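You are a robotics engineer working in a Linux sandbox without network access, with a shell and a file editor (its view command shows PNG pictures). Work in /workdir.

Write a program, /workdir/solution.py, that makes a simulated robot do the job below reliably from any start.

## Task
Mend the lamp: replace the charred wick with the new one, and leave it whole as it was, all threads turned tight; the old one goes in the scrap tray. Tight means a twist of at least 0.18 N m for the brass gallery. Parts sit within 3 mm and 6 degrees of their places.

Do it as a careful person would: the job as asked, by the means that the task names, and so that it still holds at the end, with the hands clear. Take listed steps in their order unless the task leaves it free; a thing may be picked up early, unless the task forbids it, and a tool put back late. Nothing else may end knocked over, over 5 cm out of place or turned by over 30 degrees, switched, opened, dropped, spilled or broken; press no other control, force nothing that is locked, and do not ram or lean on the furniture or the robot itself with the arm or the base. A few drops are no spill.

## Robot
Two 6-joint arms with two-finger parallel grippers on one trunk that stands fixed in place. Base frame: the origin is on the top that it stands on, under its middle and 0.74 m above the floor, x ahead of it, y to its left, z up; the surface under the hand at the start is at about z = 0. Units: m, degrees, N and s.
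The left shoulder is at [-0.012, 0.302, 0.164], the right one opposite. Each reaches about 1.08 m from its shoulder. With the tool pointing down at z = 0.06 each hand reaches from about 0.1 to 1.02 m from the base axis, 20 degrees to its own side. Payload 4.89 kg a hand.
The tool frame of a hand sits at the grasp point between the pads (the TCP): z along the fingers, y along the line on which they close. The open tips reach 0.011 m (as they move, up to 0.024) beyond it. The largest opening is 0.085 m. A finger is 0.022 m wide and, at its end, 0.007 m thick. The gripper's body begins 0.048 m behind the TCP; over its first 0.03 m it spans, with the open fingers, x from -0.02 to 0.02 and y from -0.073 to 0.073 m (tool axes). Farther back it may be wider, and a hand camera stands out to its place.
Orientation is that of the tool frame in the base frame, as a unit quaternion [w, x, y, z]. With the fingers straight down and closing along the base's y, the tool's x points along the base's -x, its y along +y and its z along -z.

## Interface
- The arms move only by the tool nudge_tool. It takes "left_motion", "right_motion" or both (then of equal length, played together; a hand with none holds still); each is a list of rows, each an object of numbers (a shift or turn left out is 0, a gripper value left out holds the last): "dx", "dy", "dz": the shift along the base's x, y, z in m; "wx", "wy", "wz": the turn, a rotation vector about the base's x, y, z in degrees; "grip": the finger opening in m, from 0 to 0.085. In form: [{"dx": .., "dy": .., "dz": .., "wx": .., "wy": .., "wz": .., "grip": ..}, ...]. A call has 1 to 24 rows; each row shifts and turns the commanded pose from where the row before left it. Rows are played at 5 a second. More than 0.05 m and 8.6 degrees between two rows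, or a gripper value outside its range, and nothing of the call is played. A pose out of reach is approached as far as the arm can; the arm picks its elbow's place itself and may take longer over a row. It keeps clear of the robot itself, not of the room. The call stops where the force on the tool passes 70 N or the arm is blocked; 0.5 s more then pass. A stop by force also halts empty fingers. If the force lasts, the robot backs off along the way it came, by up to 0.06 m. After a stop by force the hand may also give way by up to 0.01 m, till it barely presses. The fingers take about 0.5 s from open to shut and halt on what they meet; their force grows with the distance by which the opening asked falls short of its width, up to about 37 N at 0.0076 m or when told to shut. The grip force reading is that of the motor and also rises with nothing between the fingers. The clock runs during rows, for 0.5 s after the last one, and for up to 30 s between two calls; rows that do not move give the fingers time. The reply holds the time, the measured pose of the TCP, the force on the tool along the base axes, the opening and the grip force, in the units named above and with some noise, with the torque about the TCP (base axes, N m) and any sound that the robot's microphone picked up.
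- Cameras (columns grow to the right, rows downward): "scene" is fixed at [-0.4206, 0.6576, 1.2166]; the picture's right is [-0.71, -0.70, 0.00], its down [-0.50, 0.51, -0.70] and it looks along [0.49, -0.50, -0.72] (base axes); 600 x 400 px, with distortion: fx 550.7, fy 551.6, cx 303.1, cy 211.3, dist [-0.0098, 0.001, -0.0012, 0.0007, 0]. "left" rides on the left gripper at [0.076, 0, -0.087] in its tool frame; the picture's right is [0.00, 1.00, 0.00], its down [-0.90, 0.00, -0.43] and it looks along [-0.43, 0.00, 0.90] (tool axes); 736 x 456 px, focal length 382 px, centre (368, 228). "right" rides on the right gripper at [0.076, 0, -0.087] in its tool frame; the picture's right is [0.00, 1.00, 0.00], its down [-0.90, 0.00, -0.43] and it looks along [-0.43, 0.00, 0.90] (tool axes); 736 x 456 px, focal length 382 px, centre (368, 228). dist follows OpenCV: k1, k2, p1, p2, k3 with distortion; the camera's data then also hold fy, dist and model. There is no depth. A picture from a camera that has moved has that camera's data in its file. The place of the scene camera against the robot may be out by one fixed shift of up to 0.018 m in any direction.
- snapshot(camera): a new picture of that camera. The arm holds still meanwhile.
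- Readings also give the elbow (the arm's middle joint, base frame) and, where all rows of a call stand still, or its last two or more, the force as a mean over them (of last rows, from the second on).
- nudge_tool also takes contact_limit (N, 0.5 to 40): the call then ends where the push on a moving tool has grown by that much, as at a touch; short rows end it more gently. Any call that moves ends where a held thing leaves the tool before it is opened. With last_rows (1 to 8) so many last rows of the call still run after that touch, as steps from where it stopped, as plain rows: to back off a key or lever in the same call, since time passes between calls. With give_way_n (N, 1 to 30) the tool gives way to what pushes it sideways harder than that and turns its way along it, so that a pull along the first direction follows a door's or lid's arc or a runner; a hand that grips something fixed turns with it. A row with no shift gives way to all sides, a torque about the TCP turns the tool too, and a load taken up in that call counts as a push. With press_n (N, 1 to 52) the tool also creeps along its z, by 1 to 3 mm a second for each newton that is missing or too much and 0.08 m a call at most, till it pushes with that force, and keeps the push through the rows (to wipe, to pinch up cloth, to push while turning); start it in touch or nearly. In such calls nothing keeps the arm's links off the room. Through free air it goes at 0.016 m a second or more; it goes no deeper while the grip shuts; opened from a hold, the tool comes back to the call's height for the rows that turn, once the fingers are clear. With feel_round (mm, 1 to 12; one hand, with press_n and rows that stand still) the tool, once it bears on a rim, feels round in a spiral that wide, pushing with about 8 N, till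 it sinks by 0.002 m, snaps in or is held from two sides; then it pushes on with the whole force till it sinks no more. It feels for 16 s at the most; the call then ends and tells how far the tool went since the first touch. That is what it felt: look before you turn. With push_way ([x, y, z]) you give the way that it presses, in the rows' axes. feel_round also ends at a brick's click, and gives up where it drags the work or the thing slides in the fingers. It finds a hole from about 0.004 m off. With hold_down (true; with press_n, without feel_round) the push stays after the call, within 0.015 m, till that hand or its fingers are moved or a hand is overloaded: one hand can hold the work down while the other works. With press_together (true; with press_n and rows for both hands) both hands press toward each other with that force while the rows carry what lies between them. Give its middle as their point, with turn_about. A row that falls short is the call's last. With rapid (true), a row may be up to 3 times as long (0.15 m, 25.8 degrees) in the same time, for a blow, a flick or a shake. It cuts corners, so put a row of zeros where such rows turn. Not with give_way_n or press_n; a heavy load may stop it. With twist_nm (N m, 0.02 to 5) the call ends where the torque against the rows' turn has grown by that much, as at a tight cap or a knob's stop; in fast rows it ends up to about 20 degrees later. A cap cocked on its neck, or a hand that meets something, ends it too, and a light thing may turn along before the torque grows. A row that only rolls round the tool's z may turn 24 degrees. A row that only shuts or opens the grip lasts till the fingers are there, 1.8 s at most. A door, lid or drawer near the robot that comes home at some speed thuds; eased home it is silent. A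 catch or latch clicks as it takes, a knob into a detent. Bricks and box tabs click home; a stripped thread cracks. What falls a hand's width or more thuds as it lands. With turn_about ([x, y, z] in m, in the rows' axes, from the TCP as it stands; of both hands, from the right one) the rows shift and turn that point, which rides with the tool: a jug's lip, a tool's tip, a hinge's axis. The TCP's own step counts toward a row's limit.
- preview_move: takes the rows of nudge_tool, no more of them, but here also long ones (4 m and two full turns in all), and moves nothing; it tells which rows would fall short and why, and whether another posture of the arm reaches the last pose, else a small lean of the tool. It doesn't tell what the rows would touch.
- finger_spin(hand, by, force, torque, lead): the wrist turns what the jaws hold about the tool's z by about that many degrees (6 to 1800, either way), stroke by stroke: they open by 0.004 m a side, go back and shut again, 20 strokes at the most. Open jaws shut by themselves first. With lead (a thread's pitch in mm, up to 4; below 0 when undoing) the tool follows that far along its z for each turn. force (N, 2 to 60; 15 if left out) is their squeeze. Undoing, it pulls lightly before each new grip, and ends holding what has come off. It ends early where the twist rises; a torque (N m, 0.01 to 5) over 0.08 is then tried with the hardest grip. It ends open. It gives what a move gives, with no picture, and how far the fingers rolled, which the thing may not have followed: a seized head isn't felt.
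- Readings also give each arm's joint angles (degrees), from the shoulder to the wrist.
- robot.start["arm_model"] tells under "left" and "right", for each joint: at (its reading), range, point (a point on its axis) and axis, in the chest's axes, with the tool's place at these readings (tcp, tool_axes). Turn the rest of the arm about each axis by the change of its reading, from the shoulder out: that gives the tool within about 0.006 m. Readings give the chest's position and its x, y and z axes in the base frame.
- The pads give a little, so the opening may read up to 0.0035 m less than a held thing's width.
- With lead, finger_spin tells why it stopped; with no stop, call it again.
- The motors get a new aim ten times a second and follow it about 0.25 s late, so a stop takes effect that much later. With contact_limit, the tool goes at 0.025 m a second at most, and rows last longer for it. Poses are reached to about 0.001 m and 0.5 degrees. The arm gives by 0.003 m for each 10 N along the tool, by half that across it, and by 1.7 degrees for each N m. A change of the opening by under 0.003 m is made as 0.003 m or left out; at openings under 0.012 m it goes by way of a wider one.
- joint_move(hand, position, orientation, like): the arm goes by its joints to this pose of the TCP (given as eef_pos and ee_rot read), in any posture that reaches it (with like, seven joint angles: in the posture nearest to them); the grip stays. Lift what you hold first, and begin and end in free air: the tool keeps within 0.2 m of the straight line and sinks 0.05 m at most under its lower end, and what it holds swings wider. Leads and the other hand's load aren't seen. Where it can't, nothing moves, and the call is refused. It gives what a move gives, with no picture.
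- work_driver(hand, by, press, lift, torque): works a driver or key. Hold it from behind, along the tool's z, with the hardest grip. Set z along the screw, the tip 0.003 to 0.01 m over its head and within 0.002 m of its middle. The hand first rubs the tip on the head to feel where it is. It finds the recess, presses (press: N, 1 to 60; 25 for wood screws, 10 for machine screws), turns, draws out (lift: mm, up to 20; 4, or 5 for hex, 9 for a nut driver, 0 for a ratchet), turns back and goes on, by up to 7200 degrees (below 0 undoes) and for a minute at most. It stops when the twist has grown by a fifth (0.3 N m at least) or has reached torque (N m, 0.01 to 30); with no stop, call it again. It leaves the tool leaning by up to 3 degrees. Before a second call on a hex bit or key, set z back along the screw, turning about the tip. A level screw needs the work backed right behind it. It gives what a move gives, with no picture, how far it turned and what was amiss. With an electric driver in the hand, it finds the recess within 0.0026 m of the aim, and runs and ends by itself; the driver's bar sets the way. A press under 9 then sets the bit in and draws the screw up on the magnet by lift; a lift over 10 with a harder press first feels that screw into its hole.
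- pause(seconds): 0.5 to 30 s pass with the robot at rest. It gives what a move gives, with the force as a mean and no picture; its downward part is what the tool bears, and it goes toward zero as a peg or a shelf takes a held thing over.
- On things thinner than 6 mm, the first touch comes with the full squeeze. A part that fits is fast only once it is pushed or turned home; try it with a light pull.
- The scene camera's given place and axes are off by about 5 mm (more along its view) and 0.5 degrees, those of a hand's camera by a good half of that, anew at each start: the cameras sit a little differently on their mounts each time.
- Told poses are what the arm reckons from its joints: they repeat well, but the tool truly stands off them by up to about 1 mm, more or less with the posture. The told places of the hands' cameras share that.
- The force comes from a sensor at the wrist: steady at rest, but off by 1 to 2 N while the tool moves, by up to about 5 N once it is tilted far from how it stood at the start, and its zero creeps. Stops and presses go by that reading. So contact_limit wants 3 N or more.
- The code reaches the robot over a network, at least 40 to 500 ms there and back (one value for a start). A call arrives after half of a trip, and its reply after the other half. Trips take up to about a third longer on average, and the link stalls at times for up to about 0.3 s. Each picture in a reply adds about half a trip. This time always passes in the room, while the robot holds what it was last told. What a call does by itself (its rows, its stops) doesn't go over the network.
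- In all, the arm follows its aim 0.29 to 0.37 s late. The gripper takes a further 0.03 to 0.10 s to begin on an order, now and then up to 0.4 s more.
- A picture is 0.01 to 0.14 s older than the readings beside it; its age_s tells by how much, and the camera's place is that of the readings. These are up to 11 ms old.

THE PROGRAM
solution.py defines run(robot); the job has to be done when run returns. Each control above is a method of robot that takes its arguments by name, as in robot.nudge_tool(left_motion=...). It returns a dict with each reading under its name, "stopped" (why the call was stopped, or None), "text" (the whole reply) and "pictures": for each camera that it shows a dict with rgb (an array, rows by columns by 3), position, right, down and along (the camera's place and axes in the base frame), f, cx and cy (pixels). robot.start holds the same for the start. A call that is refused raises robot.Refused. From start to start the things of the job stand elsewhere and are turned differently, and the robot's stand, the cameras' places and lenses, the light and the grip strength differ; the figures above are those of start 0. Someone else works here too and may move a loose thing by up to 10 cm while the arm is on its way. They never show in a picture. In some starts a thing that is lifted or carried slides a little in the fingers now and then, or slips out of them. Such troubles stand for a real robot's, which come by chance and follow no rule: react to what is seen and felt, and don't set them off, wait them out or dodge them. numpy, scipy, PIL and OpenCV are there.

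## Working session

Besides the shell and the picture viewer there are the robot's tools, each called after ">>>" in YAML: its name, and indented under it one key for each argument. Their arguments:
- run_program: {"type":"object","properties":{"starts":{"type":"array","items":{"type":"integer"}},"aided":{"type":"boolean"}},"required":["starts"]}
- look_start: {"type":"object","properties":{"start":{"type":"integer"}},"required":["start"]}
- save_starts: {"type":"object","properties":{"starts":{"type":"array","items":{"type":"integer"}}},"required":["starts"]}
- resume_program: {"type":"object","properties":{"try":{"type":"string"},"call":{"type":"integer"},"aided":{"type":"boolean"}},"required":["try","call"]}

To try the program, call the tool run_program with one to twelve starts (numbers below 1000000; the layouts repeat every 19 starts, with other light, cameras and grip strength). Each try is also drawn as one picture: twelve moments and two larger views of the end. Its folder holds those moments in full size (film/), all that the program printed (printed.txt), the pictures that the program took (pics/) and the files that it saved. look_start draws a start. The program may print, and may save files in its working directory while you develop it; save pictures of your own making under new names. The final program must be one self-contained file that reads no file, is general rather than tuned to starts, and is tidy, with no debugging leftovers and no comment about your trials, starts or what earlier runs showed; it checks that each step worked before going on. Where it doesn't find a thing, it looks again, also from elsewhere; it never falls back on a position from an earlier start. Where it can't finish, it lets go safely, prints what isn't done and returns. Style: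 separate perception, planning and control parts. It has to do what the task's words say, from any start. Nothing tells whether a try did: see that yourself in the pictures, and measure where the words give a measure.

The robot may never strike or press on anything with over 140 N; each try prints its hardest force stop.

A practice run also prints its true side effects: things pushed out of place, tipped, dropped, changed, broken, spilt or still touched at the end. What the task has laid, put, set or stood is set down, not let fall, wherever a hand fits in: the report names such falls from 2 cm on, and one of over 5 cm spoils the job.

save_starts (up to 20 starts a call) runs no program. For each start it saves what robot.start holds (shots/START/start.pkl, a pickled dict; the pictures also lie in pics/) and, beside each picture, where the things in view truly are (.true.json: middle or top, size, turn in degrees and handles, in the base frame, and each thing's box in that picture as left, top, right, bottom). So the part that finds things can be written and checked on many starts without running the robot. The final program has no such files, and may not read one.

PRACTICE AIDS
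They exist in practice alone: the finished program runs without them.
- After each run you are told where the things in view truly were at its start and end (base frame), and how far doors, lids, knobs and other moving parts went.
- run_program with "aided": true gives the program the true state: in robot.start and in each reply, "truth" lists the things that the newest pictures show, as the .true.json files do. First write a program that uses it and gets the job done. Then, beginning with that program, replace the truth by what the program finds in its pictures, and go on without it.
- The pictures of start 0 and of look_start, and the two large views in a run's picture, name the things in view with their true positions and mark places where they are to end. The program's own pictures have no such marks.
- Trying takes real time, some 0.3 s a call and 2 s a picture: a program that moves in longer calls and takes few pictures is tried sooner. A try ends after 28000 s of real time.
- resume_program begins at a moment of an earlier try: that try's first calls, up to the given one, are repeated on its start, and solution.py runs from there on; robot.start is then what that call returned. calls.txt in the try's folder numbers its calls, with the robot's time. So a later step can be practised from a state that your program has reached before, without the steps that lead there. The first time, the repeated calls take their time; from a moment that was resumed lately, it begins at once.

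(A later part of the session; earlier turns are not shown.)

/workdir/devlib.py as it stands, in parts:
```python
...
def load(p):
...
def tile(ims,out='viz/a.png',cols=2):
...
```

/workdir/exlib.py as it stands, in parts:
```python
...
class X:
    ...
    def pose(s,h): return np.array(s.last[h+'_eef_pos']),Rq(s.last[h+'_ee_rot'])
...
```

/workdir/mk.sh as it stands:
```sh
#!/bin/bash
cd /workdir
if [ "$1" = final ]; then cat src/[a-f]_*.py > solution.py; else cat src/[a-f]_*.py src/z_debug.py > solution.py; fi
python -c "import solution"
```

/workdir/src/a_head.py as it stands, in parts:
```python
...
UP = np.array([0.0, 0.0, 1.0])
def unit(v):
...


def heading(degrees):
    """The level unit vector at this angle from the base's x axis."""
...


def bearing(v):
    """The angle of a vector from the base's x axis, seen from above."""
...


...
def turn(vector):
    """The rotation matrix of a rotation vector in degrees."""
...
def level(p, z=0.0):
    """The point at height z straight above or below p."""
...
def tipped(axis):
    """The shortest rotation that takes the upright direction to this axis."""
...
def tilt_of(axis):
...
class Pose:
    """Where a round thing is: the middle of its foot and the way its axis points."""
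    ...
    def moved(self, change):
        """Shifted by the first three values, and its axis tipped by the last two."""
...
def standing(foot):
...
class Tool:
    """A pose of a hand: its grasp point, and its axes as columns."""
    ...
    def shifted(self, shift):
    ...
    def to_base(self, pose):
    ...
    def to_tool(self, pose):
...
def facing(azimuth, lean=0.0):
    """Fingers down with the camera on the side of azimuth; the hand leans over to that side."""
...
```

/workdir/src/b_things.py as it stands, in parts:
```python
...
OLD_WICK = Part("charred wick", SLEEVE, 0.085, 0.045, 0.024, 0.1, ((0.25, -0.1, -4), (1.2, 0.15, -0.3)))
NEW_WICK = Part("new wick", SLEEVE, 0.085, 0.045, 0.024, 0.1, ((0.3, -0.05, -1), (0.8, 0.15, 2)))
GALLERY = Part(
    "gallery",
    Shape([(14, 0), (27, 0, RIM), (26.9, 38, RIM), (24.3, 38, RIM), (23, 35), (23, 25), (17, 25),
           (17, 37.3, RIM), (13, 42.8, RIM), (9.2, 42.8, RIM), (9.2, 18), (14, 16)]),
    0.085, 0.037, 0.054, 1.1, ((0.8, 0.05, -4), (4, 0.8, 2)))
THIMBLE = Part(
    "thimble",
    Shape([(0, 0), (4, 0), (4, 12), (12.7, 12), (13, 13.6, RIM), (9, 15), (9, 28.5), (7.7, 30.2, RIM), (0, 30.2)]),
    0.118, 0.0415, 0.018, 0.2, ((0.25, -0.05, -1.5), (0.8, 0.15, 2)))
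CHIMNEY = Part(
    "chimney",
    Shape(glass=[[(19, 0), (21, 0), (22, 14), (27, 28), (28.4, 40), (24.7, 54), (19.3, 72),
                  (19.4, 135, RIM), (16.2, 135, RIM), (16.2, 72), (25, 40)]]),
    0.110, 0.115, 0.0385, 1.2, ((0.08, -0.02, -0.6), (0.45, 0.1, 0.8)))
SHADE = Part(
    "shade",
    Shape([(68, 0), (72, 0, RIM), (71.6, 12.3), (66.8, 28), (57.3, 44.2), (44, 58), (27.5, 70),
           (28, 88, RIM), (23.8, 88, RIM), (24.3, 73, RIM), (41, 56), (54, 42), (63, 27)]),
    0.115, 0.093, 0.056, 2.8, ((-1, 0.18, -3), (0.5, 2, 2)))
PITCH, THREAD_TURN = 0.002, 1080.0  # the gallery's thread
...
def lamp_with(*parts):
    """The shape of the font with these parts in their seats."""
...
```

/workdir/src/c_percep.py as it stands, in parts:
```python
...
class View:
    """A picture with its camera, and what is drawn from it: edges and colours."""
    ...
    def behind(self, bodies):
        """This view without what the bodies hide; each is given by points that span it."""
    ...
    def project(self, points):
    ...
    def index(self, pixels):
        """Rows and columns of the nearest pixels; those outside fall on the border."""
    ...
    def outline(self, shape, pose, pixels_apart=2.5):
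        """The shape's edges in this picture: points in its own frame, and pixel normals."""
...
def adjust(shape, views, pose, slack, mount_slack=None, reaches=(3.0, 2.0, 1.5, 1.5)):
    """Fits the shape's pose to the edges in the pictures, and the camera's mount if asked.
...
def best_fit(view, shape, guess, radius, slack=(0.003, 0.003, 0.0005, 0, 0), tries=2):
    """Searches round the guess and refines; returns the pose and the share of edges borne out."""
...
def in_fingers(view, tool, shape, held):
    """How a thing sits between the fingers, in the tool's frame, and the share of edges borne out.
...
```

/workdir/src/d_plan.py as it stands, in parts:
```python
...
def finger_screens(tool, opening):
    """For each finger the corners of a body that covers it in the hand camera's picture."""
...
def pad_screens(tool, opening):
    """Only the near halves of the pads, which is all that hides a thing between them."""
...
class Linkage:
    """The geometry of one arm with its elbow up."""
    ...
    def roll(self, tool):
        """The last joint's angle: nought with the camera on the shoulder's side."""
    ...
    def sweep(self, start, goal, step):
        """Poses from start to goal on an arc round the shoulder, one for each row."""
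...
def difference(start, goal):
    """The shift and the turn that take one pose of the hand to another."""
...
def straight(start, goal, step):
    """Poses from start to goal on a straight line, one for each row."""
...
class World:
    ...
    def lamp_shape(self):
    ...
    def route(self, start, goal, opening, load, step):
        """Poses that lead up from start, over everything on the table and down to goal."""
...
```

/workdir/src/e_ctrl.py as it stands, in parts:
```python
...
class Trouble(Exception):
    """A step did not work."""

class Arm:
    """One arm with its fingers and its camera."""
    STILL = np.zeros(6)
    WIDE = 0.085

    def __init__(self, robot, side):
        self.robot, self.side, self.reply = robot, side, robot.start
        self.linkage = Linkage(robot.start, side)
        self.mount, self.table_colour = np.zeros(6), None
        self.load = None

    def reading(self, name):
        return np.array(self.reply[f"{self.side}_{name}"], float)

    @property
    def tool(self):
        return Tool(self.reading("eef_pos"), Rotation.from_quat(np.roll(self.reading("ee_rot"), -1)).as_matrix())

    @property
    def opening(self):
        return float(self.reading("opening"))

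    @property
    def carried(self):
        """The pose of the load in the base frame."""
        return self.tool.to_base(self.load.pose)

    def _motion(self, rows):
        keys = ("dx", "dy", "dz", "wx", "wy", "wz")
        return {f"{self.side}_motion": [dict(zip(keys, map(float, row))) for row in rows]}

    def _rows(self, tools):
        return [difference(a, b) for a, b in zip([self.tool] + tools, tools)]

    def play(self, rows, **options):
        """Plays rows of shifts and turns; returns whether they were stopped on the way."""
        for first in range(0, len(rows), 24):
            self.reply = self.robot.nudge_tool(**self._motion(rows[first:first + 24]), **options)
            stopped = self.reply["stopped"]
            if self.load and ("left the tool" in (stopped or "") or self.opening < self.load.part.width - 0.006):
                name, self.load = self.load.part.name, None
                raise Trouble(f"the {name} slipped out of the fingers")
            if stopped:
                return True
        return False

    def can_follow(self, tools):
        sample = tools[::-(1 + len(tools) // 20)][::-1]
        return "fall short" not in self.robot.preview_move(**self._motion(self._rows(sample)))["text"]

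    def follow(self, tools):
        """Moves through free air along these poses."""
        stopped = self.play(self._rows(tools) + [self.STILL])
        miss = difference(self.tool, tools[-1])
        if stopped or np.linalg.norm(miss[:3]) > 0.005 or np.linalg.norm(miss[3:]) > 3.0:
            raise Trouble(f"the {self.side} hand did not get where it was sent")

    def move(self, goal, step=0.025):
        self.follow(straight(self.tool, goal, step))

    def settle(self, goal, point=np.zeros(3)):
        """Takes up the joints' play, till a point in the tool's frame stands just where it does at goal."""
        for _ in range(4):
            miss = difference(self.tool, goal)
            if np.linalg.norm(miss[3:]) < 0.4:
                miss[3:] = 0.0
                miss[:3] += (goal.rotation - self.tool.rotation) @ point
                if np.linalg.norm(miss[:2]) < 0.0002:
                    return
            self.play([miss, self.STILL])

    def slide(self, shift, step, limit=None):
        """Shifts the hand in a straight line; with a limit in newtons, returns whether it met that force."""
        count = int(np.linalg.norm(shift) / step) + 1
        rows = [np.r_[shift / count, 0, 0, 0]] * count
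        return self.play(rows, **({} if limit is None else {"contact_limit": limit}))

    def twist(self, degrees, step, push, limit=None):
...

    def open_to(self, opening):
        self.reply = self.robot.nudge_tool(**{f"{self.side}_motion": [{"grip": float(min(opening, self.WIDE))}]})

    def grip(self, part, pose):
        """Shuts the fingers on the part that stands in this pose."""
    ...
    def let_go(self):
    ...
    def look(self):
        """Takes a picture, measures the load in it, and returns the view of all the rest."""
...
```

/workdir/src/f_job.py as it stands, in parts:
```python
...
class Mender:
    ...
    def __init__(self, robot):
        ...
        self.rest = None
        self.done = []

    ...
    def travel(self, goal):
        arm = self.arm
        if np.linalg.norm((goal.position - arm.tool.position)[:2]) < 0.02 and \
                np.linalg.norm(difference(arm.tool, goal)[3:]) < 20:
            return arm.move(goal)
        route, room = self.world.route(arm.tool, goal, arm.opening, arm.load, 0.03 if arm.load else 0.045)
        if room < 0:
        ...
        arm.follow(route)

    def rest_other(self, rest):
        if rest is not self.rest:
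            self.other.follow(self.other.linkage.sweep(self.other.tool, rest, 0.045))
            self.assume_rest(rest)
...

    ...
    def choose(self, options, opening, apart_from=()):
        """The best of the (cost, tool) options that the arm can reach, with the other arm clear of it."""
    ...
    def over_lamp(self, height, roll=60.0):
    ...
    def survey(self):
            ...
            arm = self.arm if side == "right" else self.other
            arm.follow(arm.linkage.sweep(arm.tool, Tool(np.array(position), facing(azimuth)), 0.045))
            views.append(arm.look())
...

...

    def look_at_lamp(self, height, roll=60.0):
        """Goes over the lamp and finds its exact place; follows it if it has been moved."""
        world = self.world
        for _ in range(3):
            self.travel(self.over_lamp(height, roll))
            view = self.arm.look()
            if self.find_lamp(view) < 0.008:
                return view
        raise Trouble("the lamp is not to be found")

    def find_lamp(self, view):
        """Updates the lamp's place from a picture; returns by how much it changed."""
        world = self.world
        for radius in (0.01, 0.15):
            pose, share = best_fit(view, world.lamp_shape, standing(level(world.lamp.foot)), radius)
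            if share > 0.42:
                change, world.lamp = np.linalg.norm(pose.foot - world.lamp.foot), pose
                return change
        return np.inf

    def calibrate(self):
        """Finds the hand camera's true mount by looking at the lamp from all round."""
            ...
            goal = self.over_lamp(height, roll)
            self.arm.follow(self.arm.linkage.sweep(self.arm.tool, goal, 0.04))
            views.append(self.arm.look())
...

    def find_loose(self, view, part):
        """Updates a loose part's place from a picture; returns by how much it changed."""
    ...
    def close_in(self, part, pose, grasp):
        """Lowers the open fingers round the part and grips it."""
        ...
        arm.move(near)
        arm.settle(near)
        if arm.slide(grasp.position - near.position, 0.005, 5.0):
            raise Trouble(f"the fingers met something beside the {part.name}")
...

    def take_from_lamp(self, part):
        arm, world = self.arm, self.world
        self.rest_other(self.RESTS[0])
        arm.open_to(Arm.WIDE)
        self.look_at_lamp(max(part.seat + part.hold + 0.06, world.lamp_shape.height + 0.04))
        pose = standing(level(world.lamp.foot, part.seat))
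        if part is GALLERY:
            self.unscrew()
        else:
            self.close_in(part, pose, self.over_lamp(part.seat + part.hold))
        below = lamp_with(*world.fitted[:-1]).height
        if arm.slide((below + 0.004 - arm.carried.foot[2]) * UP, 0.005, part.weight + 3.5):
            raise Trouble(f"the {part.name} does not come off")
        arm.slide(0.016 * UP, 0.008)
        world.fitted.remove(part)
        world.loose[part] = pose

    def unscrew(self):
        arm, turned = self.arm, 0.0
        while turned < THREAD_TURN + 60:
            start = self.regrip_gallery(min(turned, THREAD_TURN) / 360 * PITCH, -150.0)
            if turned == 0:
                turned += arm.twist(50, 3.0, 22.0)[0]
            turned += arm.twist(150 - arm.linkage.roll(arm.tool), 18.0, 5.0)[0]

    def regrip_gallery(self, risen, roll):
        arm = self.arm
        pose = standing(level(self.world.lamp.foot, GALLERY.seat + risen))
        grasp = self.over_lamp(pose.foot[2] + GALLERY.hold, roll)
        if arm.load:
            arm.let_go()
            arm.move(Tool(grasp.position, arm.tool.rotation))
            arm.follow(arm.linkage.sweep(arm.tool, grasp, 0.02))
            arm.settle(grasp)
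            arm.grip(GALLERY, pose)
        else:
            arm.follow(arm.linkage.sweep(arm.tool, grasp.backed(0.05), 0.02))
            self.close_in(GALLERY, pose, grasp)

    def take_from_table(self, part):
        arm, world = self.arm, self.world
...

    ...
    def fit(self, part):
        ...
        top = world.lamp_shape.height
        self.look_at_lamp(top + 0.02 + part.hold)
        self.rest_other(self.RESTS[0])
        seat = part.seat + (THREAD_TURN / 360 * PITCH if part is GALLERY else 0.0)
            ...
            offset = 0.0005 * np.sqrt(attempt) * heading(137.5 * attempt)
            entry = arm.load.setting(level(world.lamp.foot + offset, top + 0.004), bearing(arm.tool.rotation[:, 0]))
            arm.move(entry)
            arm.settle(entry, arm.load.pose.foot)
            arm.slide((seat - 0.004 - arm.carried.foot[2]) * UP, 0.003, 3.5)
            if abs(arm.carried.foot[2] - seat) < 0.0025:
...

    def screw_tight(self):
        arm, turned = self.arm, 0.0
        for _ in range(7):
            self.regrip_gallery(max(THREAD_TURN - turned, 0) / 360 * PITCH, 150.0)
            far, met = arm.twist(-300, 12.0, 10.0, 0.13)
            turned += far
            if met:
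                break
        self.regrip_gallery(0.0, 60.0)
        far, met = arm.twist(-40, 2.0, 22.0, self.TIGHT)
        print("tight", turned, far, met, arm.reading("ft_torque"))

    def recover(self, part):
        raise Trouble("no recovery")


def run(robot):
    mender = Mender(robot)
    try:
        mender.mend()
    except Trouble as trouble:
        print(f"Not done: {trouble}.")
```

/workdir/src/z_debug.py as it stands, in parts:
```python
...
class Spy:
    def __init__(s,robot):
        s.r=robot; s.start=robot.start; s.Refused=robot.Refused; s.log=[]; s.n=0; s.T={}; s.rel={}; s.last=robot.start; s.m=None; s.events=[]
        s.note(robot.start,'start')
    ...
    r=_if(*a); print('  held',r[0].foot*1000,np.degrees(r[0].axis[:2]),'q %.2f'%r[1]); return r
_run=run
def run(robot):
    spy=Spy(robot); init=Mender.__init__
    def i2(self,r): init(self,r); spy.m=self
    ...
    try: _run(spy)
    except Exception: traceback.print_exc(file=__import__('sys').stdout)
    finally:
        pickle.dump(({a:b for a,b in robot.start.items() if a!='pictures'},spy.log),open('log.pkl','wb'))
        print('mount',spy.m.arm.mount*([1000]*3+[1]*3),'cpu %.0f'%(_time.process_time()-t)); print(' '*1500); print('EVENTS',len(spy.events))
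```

```bash
cd /workdir && cat dev_core.py devlib.py | head -120; ls runs/018_start58/pics | tr '\n' ' '; sed -n 290,302p runs/018_start58/calls.txt | cut -c1-150
```

```text
import sys,glob,time,os
from devlib import *
exec(''.join(open(f).read() for f in sorted(glob.glob('/workdir/src/[a-d]_*.py'))))
np.set_printoptions(suppress=True,precision=2,linewidth=200)
def dtool(d,s='right'):
    q=d['read'][s+'_ee_rot']; return Tool(np.array(d['read'][s+'_eef_pos']),Rotation.from_quat(q[1:]+q[:1]).as_matrix())
def mkview(path,s='right',mount=np.zeros(6),tc=None):
    p,d=load(path); return View(p,mount,tc,finger_screens(dtool(d,s),d['read'][s+'_opening'])),d
def tr(d,name):
    t=[t for t in d['truth'] if t['name']==name and 'centre' in t]
    return np.array([t[0]['centre'][0],t[0]['centre'][1],t[0]['foot_top_z'][0]]) if t else None
def draw(view,shape,pose,zoom=4,pad=12,box=None):
    pts,n=view.outline(shape,pose,2.0)
    px=view.project(pose.foot+pts@tipped(pose.axis).T)
    im=np.ascontiguousarray(view.rgb[:,:,::-1]).copy(); im[view.open==0,0]+=40
    im=cv2.resize(im,None,fx=zoom,fy=zoom,interpolation=cv2.INTER_CUBIC)
    im=(255*(im/255.)**0.75).astype(np.uint8)
    for q in (px+0.5)*zoom-0.5: cv2.circle(im,(int(round(q[0])),int(round(q[1]))),1,(0,0,255),-1)
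    lo=np.maximum(((px.min(0)-pad)*zoom).astype(int),0); hi=((px.max(0)+pad)*zoom).astype(int)
    if box: lo,hi=np.array(box[:2])*zoom,np.array(box[2:])*zoom
    return im[lo[1]:hi[1],lo[0]:hi[0]]
import numpy as np, cv2, json, pickle
def proj(cam,P):
    P=np.atleast_2d(P)-np.array(cam['position'])
    x=P@np.array(cam['right']); y=P@np.array(cam['down']); z=P@np.array(cam['along'])
    x=x/z;y=y/z
    if 'dist' in cam:
        k1,k2,p1,p2,k3=cam['dist']; r2=x*x+y*y; s=1+k1*r2+k2*r2*r2+k3*r2**3
        x,y=x*s+2*p1*x*y+p2*(r2+2*x*x), y*s+p1*(r2+2*y*y)+2*p2*x*y
    return np.c_[cam['cx']+cam['f']*x, cam['cy']+cam.get('fy',cam['f'])*y]
def start(i): return pickle.load(open(f'/workdir/shots/{i}/start.pkl','rb'))
def truth(i): return json.load(open(f'/workdir/shots/{i}/pics/000_scene.true.json'))['things']
def load(p):
    d=pickle.load(open(p,'rb')); return d['pic'],d
def side_rect(cam,c,rr=0.09,z0=-0.01,z1=0.26,s=4000):
    d=np.array(c[:2])-cam['position'][:2]; d/=np.linalg.norm(d); u=np.array([d[1],-d[0],0])
    U,Z=np.meshgrid(np.arange(-rr,rr,1/s),np.arange(z1,z0,-1/s))
    P=np.array([c[0],c[1],0])+U[...,None]*u+Z[...,None]*np.array([0,0,1])
    px=proj(cam,P.reshape(-1,3)).reshape(*U.shape,2).astype(np.float32)
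    im=cv2.remap(np.ascontiguousarray(cam['rgb'][:,:,::-1]),px[...,0]-.5,px[...,1]-.5,cv2.INTER_CUBIC)
    im=(255*(im/255.)**0.7).astype(np.uint8)
    ov=im.copy()
    for z in np.arange(np.ceil(z0*100),z1*100):
        y=int((z1-z/100)*s); cv2.line(ov,(0,y),(im.shape[1],y),(0,255,255),1); cv2.putText(im,str(int(z*10)),(0,y),0,0.45,(0,255,255)); cv2.putText(ov,str(int(z*10)),(0,y),0,0.45,(0,255,255))
    for r in np.arange(-np.floor(rr*100),rr*100):
        x=int((r/100+rr)*s); cv2.line(ov,(x,0),(x,im.shape[0]),(0,255,255),1); cv2.putText(im,str(int(r*10)),(x,12),0,0.4,(0,255,255)); cv2.putText(ov,str(int(r*10)),(x,12),0,0.4,(0,255,255))
    return cv2.addWeighted(im,0.8,ov,0.2,0)
def circ(c,r,z,n=90):
    a=np.linspace(0,2*np.pi,n,endpoint=False); return np.c_[c[0]+r*np.cos(a),c[1]+r*np.sin(a),np.full(n,z)]
def overlay(cam,c,circles,zoom=4,half=None,gamma=0.75):
    im=cv2.resize(np.ascontiguousarray(cam['rgb'][:,:,::-1]),None,fx=zoom,fy=zoom,interpolation=cv2.INTER_CUBIC)
    im=(255*(im/255.)**gamma).astype(np.uint8)
    allp=[]
    cols=[(0,0,255),(0,255,255),(255,0,255),(255,255,0),(0,255,0),(255,128,0)]
    for i,(r,z) in enumerate(circles):
        p=proj(cam,circ(c,r,z,48))*zoom; allp.append(p)
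        for q in p: cv2.circle(im,(int(q[0]),int(q[1])),1,cols[i%6],-1)
    p=np.vstack(allp); m=(p.max(0)+p.min(0))/2; h=half*zoom if half else (p.max(0)-p.min(0)).max()/2+40
    h=int(h); im=cv2.copyMakeBorder(im,h,h,h,h,0)
    return im[int(m[1]):int(m[1])+2*h,int(m[0]):int(m[0])+2*h]
def sheet(run,names,out='viz/a.png',cols=2,scale=1.0,crop=None):
    ims=[]
    for n in names:
        im=np.ascontiguousarray(load(f'{run}/{n}.pkl')[0]['rgb'][:,:,::-1])
        if crop: im=im[crop[1]:crop[3],crop[0]:crop[2]]
        im=cv2.resize(im,None,fx=scale,fy=scale,interpolation=cv2.INTER_CUBIC if scale>1 else cv2.INTER_AREA)
        cv2.putText(im,n,(5,20),0,0.6,(0,255,255),1); ims.append(im)
    tile(ims,out,cols)
def tile(ims,out='viz/a.png',cols=2):
    H=max(i.shape[0] for i in ims); W=max(i.shape[1] for i in ims)
    ims=[cv2.copyMakeBorder(i,0,H-i.shape[0],0,W-i.shape[1],0) for i in ims]
    while len(ims)%cols: ims.append(ims[0]*0)
    cv2.imwrite(out,np.vstack([np.hstack(ims[i:i+cols]) for i in range(0,len(ims),cols)]))
def top_rect(cam,z=0,x0=-0.25,x1=0.8,y0=-0.85,y1=0.85,s=300):
    Y,X=np.meshgrid(np.arange(y1,y0,-1/s),np.arange(x1,x0,-1/s))
    P=np.stack([X,Y,X*0+z],-1)
    px=proj(cam,P.reshape(-1,3)).reshape(*X.shape,2).astype(np.float32)
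    im=cv2.remap(np.ascontiguousarray(cam['rgb'][:,:,::-1]),px[...,0]-.5,px[...,1]-.5,cv2.INTER_LINEAR)
    ov=im.copy()
    for x in np.arange(np.ceil(x0*10),x1*10):
        r=int((x1-x/10)*s); cv2.line(ov,(0,r),(im.shape[1],r),(0,255,255),1); cv2.putText(ov,'%d'%x,(0,r),0,0.4,(0,255,255)); cv2.putText(im,'%d'%x,(0,r),0,0.4,(0,255,255))
    for y in np.arange(np.ceil(y0*10),y1*10):
        c=int((y1-y/10)*s); cv2.line(ov,(c,0),(c,im.shape[0]),(0,255,255),1); cv2.putText(ov,'%d'%y,(c,10),0,0.4,(0,255,255)); cv2.putText(im,'%d'%y,(c,10),0,0.4,(0,255,255))
    return cv2.addWeighted(im,0.75,ov,0.25,0)
000_left.json 000_left.png 000_right.json 000_right.png 000_scene.json 000_scene.png 002_right.json 002_right.png 005_left.json 005_left.png 009_left.json 009_left.png 012_left.json 012_left.png 015_right.json 015_right.png 017_right.json 017_right.png 021_right.json 021_right.png 023_right.json 023_right.png 026_right.json 026_right.png 028_right.json 028_right.png 031_right.json 031_right.png 033_right.json 033_right.png 036_right.json 036_right.png 040_right.json 040_right.png 044_right.json 044_right.png 063_right.json 063_right.png 069_right.json 069_right.png 073_right.json 073_right.png 090_right.json 090_right.png 096_right.json 096_right.png 099_right.json 099_right.png 116_right.json 116_right.png 121_right.json 121_right.png 125_right.json 125_right.png 177_right.json 177_right.png 182_right.json 182_right.png 185_right.json 185_right.png 199_right.json 199_right.png 203_right.json 203_right.png 208_right.json 208_right.png 213_right.json 213_right.png 215_right.json 215_right.png 228_right.json 228_right.png 239_right.json 239_right.png 243_right.json 243_right.png 245_right.json 245_right.png 258_right.json 258_right.png 320_right.json 320_right.png 324_right.json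 324_right.png 326_right.json 326_right.png 339_right.json 339_right.png 344_right.json 344_right.png 352_right.json 352_right.png 357_right.json 357_right.png 359_right.json 359_right.png 371_right.json 371_right.png 382_right.json 382_right.png 386_right.json 386_right.png 388_right.json 388_right.png 401_right.json 401_right.png 403_right.json 403_right.png 405_right.json 405_right.png 290 515.6 s nudge_tool
291 516.7 s nudge_tool
292 518.8 s nudge_tool
293 520.5 s nudge_tool
294 526.0 s nudge_tool
295 526.1 s snapshot
296 527.5 s nudge_tool
297 528.6 s nudge_tool
298 531.0 s nudge_tool
299 533.0 s nudge_tool
300 533.1 s snapshot
301 534.5 s nudge_tool
302 535.6 s nudge_tool
```

```bash
cd /workdir && cat > dev_core.py <<'E'
import sys,glob,time,os
from devlib import *
exec(''.join(open(f).read() for f in sorted(glob.glob('/workdir/src/[a-d]_*.py'))))
np.set_printoptions(suppress=True,precision=2,linewidth=200)
PARTS={'shade':SHADE,'chimney':CHIMNEY,'thimble':THIMBLE,'gallery':GALLERY,'charred wick':OLD_WICK,'new wick':NEW_WICK}
def rtool(r,s='right'):
    q=r[s+'_ee_rot']; return Tool(np.array(r[s+'_eef_pos']),Rotation.from_quat(list(q[1:])+[q[0]]).as_matrix())
def dtool(d,s='right'): return rtool(d['read'],s)
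def mkview(path,s='right',mount=np.zeros(6),tc=None):
    p,d=load(path); return View(p,mount,tc).behind(finger_screens(dtool(d,s),d['read'][s+'_opening'])),d
def tr(d,name):
    t=[t for t in d['truth'] if t['name']==name and 'centre' in t]
    return np.array([t[0]['centre'][0],t[0]['centre'][1],t[0]['foot_top_z'][0]]) if t else None
def shots(run):
    """call number -> (side, picture, reply)"""
    start,log=pickle.load(open(run+'/log.pkl','rb'))[:2]
    files=[f for f in sorted(glob.glob(run+'/pics/*.png'),key=lambda f:int(os.path.basename(f).split('_')[0])) if '/000_' not in f]
    snaps=[(i+1,kw,r) for i,(n,kw,r) in enumerate(log) if n=='snapshot']
    out={}
    for f,(i,kw,r) in zip(files[-len(snaps):],snaps):
        s=kw['camera']; p=dict(r['pictures'][s]); p['rgb']=cv2.imread(f)[:,:,::-1].copy(); out[i]=(s,p,r)
    return out
def draw(view,shape,pose,zoom=4,pad=12,box=None):
    pts,n=view.outline(shape,pose,2.0)
    px=view.project(pose.foot+pts@tipped(pose.axis).T)
    im=np.ascontiguousarray(view.rgb[:,:,::-1]).copy(); im[view.open==0,0]+=40
    im=cv2.resize(im,None,fx=zoom,fy=zoom,interpolation=cv2.INTER_CUBIC)
    im=(255*(im/255.)**0.75).astype(np.uint8)
    for q in (px+0.5)*zoom-0.5: cv2.circle(im,(int(round(q[0])),int(round(q[1]))),1,(0,0,255),-1)
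    lo=np.maximum(((px.min(0)-pad)*zoom).astype(int),0); hi=((px.max(0)+pad)*zoom).astype(int)
    if box: lo,hi=np.array(box[:2])*zoom,np.array(box[2:])*zoom
    return im[lo[1]:hi[1],lo[0]:hi[0]]
E
cat > t1.py <<'E'
from dev_core import *
S=shots('runs/018_start58'); m=np.array([1.76e-3,2.98e-3,1.02e-3,-.04,-.12,-.1])
ims=[]
for i in (93,295,300):
    s,p,r=S[i]; t=rtool(r); v=View(p,m).behind(pad_screens(t,r['right_opening']))
    held=Pose(np.array([-0.0005,0,0.0419]),-UP)
    k=adjust(THIMBLE.shape,[v],t.to_base(held),(0.002,0.002,0.002,0.03,0.03)); print(i,t.to_tool(k[0]).foot*1000,np.degrees(t.to_tool(k[0]).axis[:2]),k[1])
    a=in_fingers(v,t,THIMBLE.shape,held); print('  ',a[0].foot*1000,np.degrees(a[0].axis[:2]),a[1])
    ims+=[draw(v,THIMBLE.shape,k[0],4,box=(300,220,440,340)),draw(v,THIMBLE.shape,t.to_base(a[0]),4,box=(300,220,440,340))]
tile(ims,cols=2)
E
python t1.py
```

```text
Traceback (most recent call last):
  File "/workdir/t1.py", line 5, in <module>
    s,p,r=S[i]; t=rtool(r); v=View(p,m).behind(pad_screens(t,r['right_opening']))
                  ~~~~~^^^
  File "/workdir/dev_core.py", line 7, in rtool
    q=r[s+'_ee_rot']; return Tool(np.array(r[s+'_eef_pos']),Rotation.from_quat(list(q[1:])+[q[0]]).as_matrix())
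      ~^^^^^^^^^^^^^
KeyError: 'right_ee_rot'
```

View /workdir/viz/a.png

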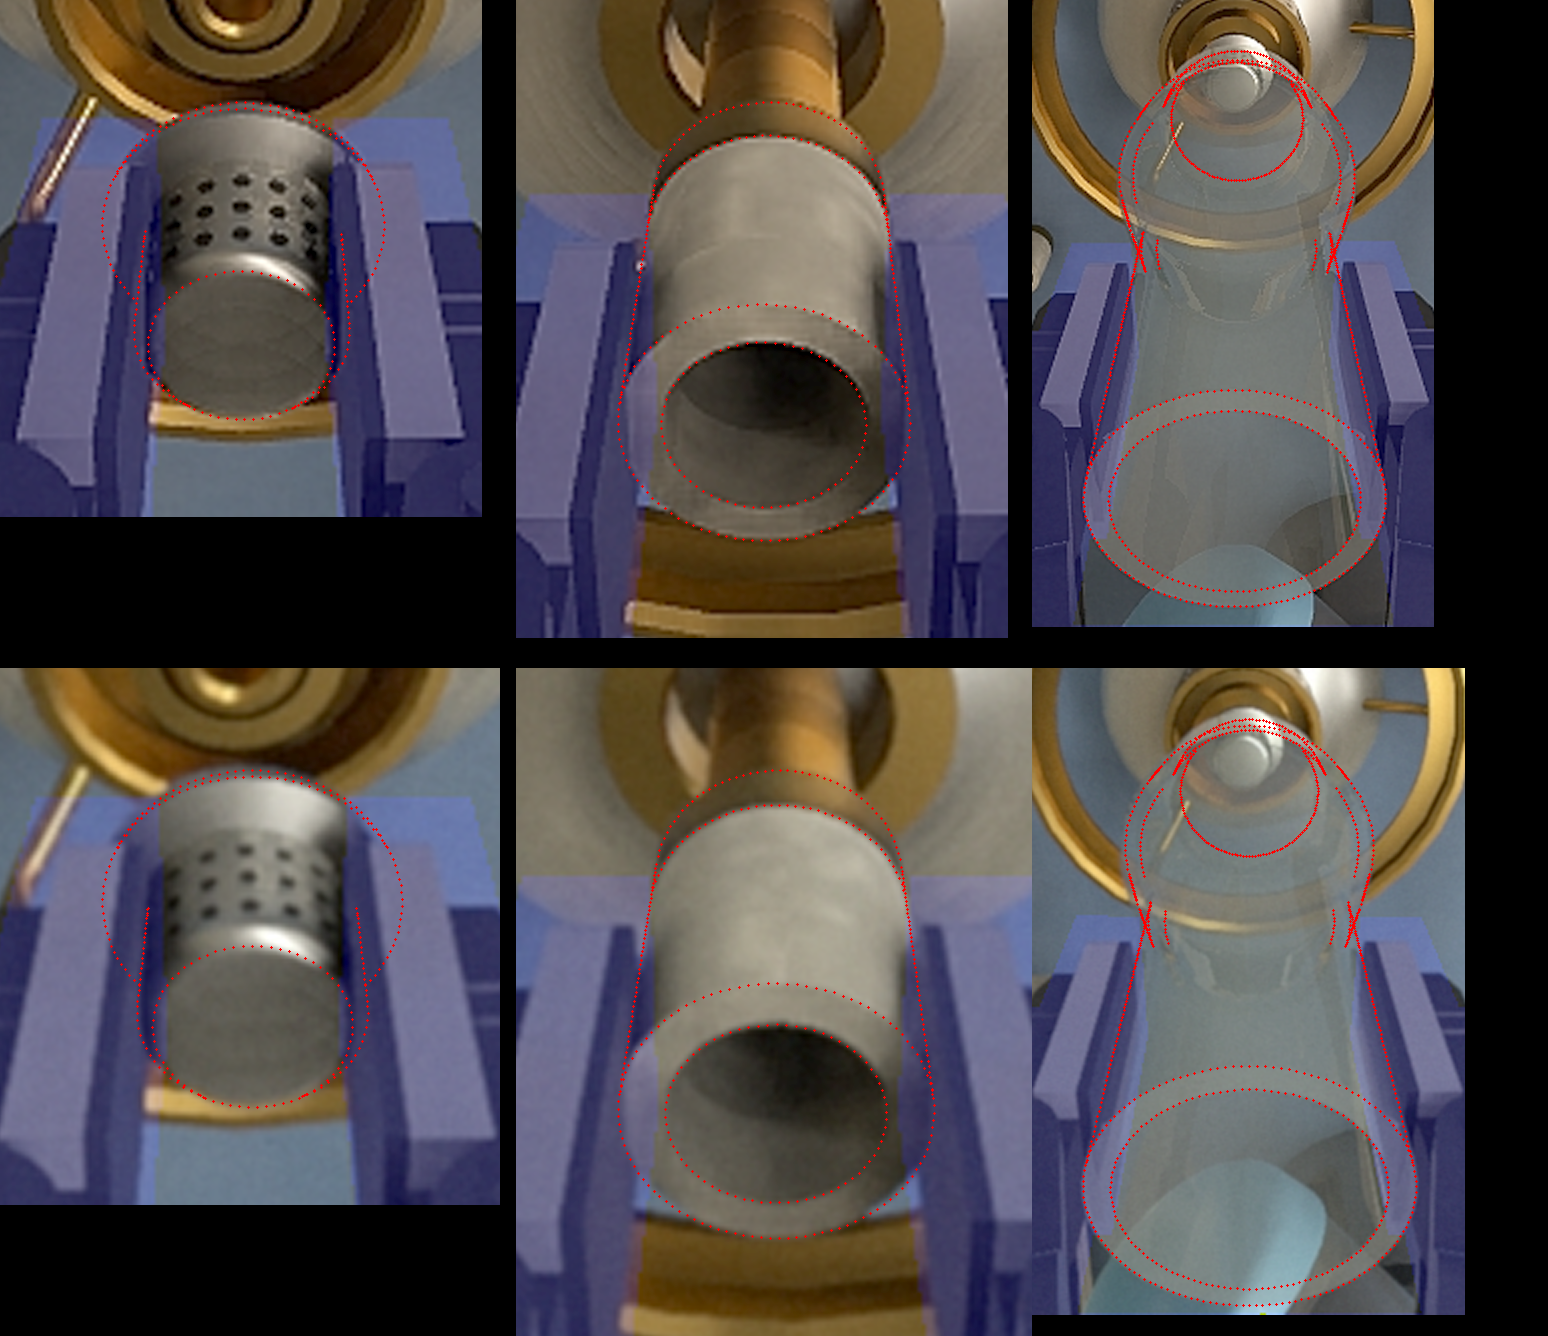

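```bash
cd /workdir && python - <<'E'
s=open('dev_core.py').read()
s=s.replace("""    snaps=[(i+1,kw,r) for i,(n,kw,r) in enumerate(log) if n=='snapshot']
""","""    snaps=[]; last=start
    for i,(n,kw,r) in enumerate(log):
        if 'right_eef_pos' in r: last=r
        if n=='snapshot': snaps.append((i+1,kw,{**last,**r}))
""")
open('dev_core.py','w').write(s)
E
python t1.py
```

```text
93 [ 0.19  0.43 42.59] [ 0.61 -0.36] 0.8085106382978723
   [ 0.19  0.43 42.59] [ 0.61 -0.36] 0.8085106382978723
295 [-0.47  0.55 42.24] [ 0.2  -0.07] 0.48226950354609927
   [-1.58  0.47 42.9 ] [ 0.07 -0.36] 0.5602836879432624
300 [-0.55  0.32 41.89] [ 0.04 -0.06] 0.6428571428571429
   [-0.55  0.32 41.89] [ 0.04 -0.06] 0.6428571428571429
```

View /workdir/viz/a.png

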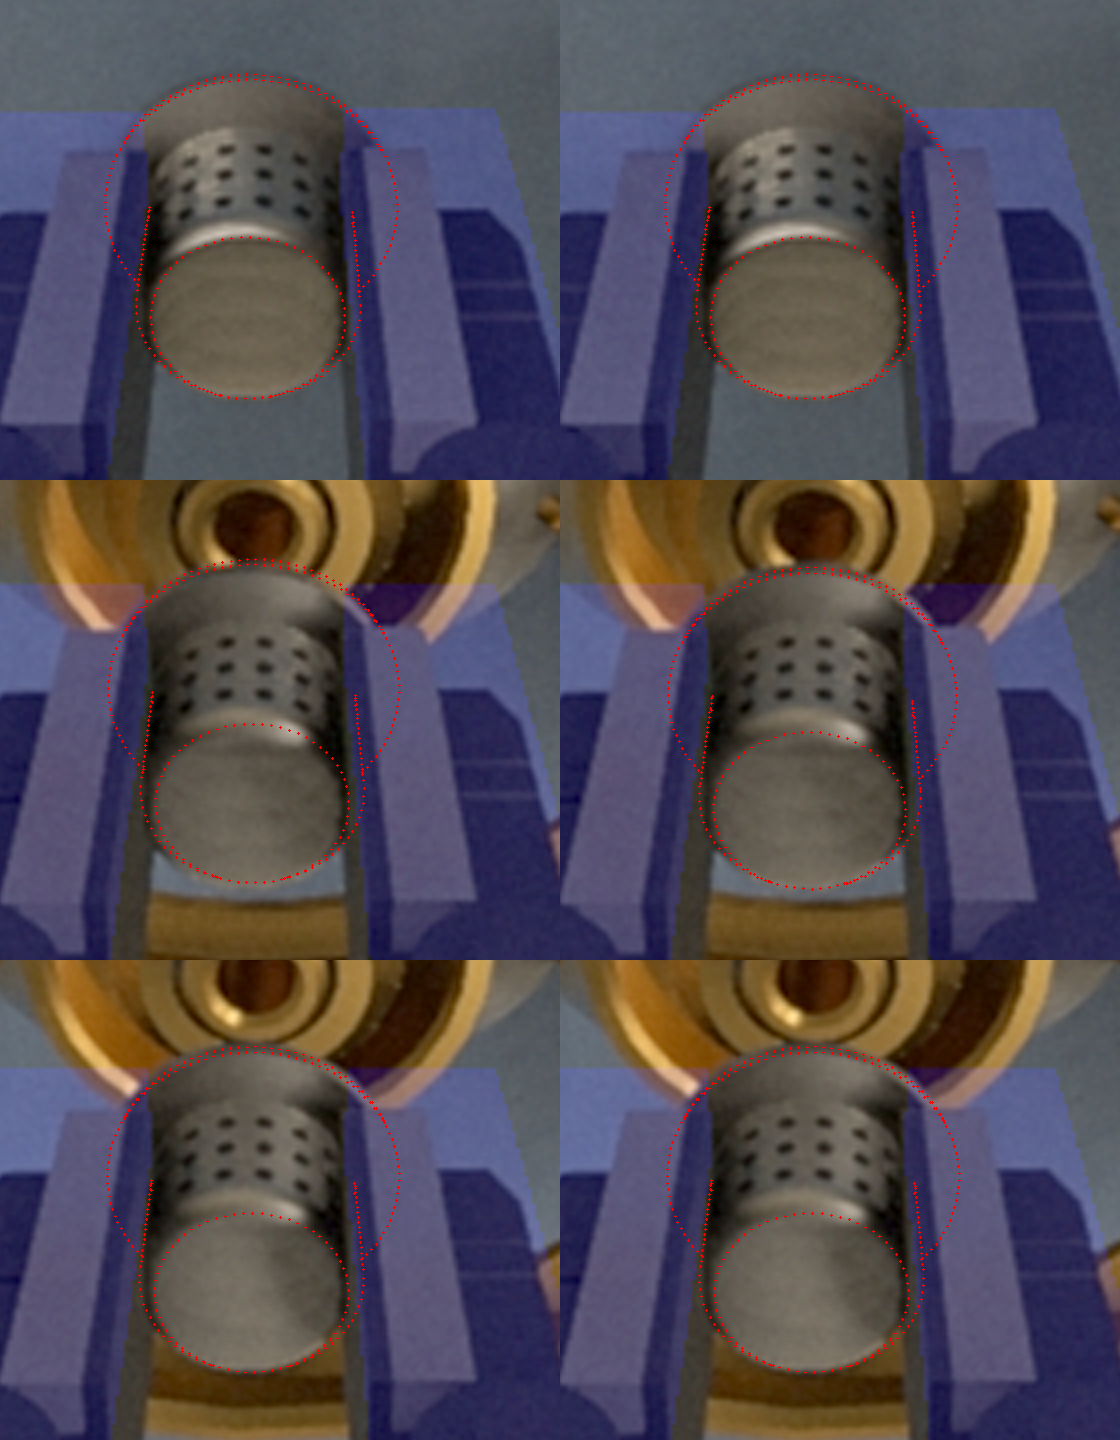

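```bash
cd /workdir && python - <<'E'
import re
s=open('src/e_ctrl.py').read()
a=s.index('class Arm:'); b=s.index('    def open_to')
s=s[:a]+'''class Arm:
    """One arm with its fingers and its camera."""
    STILL = np.zeros(6)
    WIDE = 0.085

    def __init__(self, robot, side):
        self.robot, self.side, self.reply = robot, side, robot.start
        self.linkage = Linkage(robot.start, side)
        self.aim = self.tool  # the commanded pose, round which the measured one scatters
        self.mount, self.table_colour = np.zeros(6), None
        self.load = None

    def reading(self, name):
        return np.array(self.reply[f"{self.side}_{name}"], float)

    @property
    def tool(self):
        return Tool(self.reading("eef_pos"), Rotation.from_quat(np.roll(self.reading("ee_rot"), -1)).as_matrix())

    @property
    def opening(self):
        return float(self.reading("opening"))

    @property
    def carried(self):
        """The pose of the load in the base frame."""
        return self.tool.to_base(self.load.pose)

    def _motion(self, rows):
        keys = ("dx", "dy", "dz", "wx", "wy", "wz")
        return {f"{self.side}_motion": [dict(zip(keys, map(float, row))) for row in rows]}

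    def _rows(self, tools):
        return [difference(a, b) for a, b in zip([self.aim] + tools, tools)]

    def play(self, rows, **options):
        """Plays rows of shifts and turns; returns whether they were stopped on the way."""
        rows = np.array(rows)
        rows[:, :3] = np.diff(rows[:, :3].cumsum(axis=0).round(4), axis=0, prepend=0)  # whole tenths of a millimetre
        for first in range(0, len(rows), 24):
            self.reply = self.robot.nudge_tool(**self._motion(rows[first:first + 24]), **options)
            for row in rows[first:first + 24]:
                self.aim = Tool(self.aim.position + row[:3], turn(row[3:]) @ self.aim.rotation)
            stopped = self.reply["stopped"]
            if stopped:
                self.aim = self.tool
            if self.load and ("left the tool" in (stopped or "") or self.opening < self.load.part.width - 0.006):
                name, self.load = self.load.part.name, None
                raise Trouble(f"the {name} slipped out of the fingers")
            if stopped:
                return True
        return False

    def can_follow(self, tools):
        sample = tools[::-(1 + len(tools) // 20)][::-1]
        return "fall short" not in self.robot.preview_move(**self._motion(self._rows(sample)))["text"]

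    def follow(self, tools):
        """Moves through free air along these poses."""
        stopped = self.play(self._rows(tools) + [self.STILL])
        miss = difference(self.aim, self.tool)
        if stopped or np.linalg.norm(miss[:3]) > 0.005 or np.linalg.norm(miss[3:]) > 3.0:
            self.aim = self.tool
            raise Trouble(f"the {self.side} hand did not get where it was sent")
        self.aim = Tool(self.aim.position + 0.2 * miss[:3], turn(0.2 * miss[3:]) @ self.aim.rotation)

    def move(self, goal, step=0.025):
        self.follow(straight(self.aim, goal, step))

    def slide(self, shift, step, limit=None):
        """Shifts the hand in a straight line; with a limit in newtons, returns whether it met that force."""
        start, way, count = self.aim, unit(shift), int(np.linalg.norm(shift) / step) + 1
        met = self.play([np.r_[shift / count, 0, 0, 0]] * count, **({} if limit is None else {"contact_limit": limit}))
        if met and "row's line" in self.reply["stopped"]:
            self.aim = start.shifted(way * (way @ (self.tool.position - start.position)))
        return met

    def twist(self, degrees, step, **options):
        """Rolls the hand about its fingers, anticlockwise from above; returns how far, and if it was stopped."""
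        count = int(abs(degrees) / step) + 1
        before = self.linkage.roll(self.tool)
        rows = [np.r_[0, 0, 0, -self.aim.rotation[:, 2] * degrees / count]] * count
        met = self.play([self.STILL] * (3 if "press_n" in options else 0) + rows, **options)
        return abs(self.linkage.roll(self.tool) - before), met

'''+s[b:]
open('src/e_ctrl.py','w').write(s)

s=open('src/f_job.py').read()
s=s.replace("self.done = []","self.undone = 0.0  # how far the gallery is turned out of its thread")
s=s.replace("arm.tool.position)[:2]) < 0.02","arm.aim.position)[:2]) < 0.02").replace("difference(arm.tool, goal)","difference(arm.aim, goal)").replace("route(arm.tool","route(arm.aim").replace("sweep(self.other.tool","sweep(self.other.aim").replace("sweep(arm.tool","sweep(arm.aim").replace("sweep(self.arm.tool","sweep(self.arm.aim")
s=s.replace("        arm.settle(near)\n","").replace("            arm.settle(entry, arm.load.pose.foot)\n","")
a=s.index('    def look_at_lamp'); b=s.index('    def find_lamp')
s=s[:a]+'''    def look_at_lamp(self, height, roll=60.0):
        """Goes over the lamp and finds its exact place; follows it if it has been moved."""
        world = self.world
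        for _ in range(3):
            self.travel(self.over_lamp(height, roll))
            view = self.arm.look()
            if self.find_lamp(view) < 0.008:
                return view
        raise Trouble("the lamp is not to be found")

    def look_from_beside(self, height):
        """Finds the lamp with a load in the hand that would hide it from above."""
        arm, world = self.arm, self.world
        options = [(np.linalg.norm(place - arm.aim.position), Tool(place, facing(azimuth)))
                   for azimuth in range(0, 360, 30) for side in (-90, 90)
                   for place in [level(world.lamp.foot, height) + 0.2 * heading(azimuth + side) + 0.06 * heading(azimuth)]]
        self.travel(self.choose(options, arm.opening))
        if self.find_lamp(arm.look()) == np.inf:
            raise Trouble("the lamp is not to be found")

'''+s[b:]
a=s.index('    def take_from_lamp'); b=s.index('    def take_from_table')
s=s[:a]+'''    def take_from_lamp(self, part):
        arm, world = self.arm, self.world
        self.rest_other(self.RESTS[0])
        arm.open_to(Arm.WIDE)
        self.look_at_lamp(max(part.seat + part.hold + 0.06, world.lamp_shape.height + 0.04))
        if part is GALLERY:
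            self.unscrew()
        else:
            self.close_in(part, standing(level(world.lamp.foot, part.seat)), self.over_lamp(part.seat + part.hold))
        below = lamp_with(*world.fitted[:-1]).height
        if arm.slide((below + 0.004 - arm.carried.foot[2]) * UP, 0.005, part.weight + 3.5):
            raise Trouble(f"the {part.name} does not come off")
        world.fitted.remove(part)
        world.loose[part] = standing(level(world.lamp.foot))
        arm.slide(0.016 * UP, 0.008)

    def unscrew(self):
        arm = self.arm
        self.regrip_gallery(-150.0)
        while self.undone < THREAD_TURN + 60:
            if arm.linkage.roll(arm.tool) > 100:
                self.regrip_gallery(-150.0)
            if self.undone < 30:
                self.undone += arm.twist(50, 3.0, press_n=22.0)[0]
            self.undone += arm.twist(150 - arm.linkage.roll(arm.tool), 18.0, press_n=5.0)[0]

    def regrip_gallery(self, roll):
        arm = self.arm
        pose = standing(level(self.world.lamp.foot, GALLERY.seat + np.clip(self.undone, 0, THREAD_TURN) / 360 * PITCH))
        grasp = self.over_lamp(pose.foot[2] + GALLERY.hold, roll)
        if arm.load:
            arm.let_go()
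            arm.twist(roll - arm.linkage.roll(arm.aim), 18.0)
            arm.move(grasp)
            arm.grip(GALLERY, pose)
        else:
            arm.twist(roll - arm.linkage.roll(arm.aim), 18.0)
            self.close_in(GALLERY, pose, grasp)

'''+s[b:]
s=s.replace('''        self.look_at_lamp(top + 0.02 + part.hold)
''','''        if part is SHADE:
            self.look_from_beside(top + 0.02 + part.hold)
            self.travel(self.over_lamp(top + 0.02 + part.hold))
            arm.look()
        else:
            self.look_at_lamp(top + 0.02 + part.hold)
''').replace("bearing(arm.tool.rotation[:, 0]))\n            arm.move(entry)","bearing(arm.aim.rotation[:, 0]))\n            arm.move(entry)")
a=s.index('    def screw_tight'); b=s.index('def run(robot)')
s=s[:a]+'''    def screw_tight(self):
        arm = self.arm
        self.undone = THREAD_TURN
        while self.undone > 100:
            self.regrip_gallery(150.0)
            far, met = arm.twist(-min(300, self.undone - 80), 14.5, press_n=8.0, twist_nm=0.15)
            self.undone -= far
            if met:
                break
        self.regrip_gallery(150.0)
        far, met = arm.twist(-self.undone - 40, 3.0, press_n=22.0, twist_nm=self.TIGHT)
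        self.undone -= far
        print("tight", self.undone, far, met, arm.reading("ft_torque"))

    def recover(self, part):
        arm, world = self.arm, self.world
        if arm.load:
            arm.slide(0.05 * UP, 0.01)
            return
        near_lamp = np.linalg.norm((arm.tool.position - world.lamp.foot)[:2]) < 0.03
        place = level(arm.tool.position)
        arm.open_to(part.width + 0.02)
        arm.slide(0.08 * UP, 0.01)
        arm.open_to(Arm.WIDE)
        view = arm.look()
        if near_lamp:
            pose, share = best_fit(view, part.shape, standing(level(world.lamp.foot, part.seat)), 0.005, (0.002, 0.002, 0.004, 0.05, 0.05))
            print("in seat?", (pose.foot - level(world.lamp.foot, part.seat)) * 1000, tilt_of(pose.axis), share)
            if share > 0.4:
                world.loose.pop(part, None)
                if part not in world.fitted:
                    world.fitted.append(part)
                return
        world.loose[part] = standing(place)
        if self.find_loose(view, part) == np.inf:
            raise Trouble("no recovery")


'''+s[b:]
open('src/f_job.py','w').write(s)

s=open('src/z_debug.py').read()
s=s.replace("print(' '*1500); print('EVENTS',len(spy.events))","print(' '*1500); print('EVENTS',len(spy.events),'TROUBLES',spy.troubles)")
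s=s.replace("s.events=[]","s.events=[]; s.troubles=[]")
s=s.replace("_run=run","""_ti=Trouble.__init__; _spy=[]
def _t2(self,*a):
    _ti(self,*a); print('TROUBLE',*a)
    if _spy: _spy[-1].troubles.append('#%d %s'%(_spy[-1].n,a[0]))
Trouble.__init__=_t2
_run=run""").replace("spy=Spy(robot);","spy=Spy(robot); _spy.append(spy);").replace("except Exception: traceback","except Exception as e: spy.troubles.append(repr(e)); traceback")
open('src/z_debug.py','w').write(s)
E
./mk.sh
```

```text
(no output)
```

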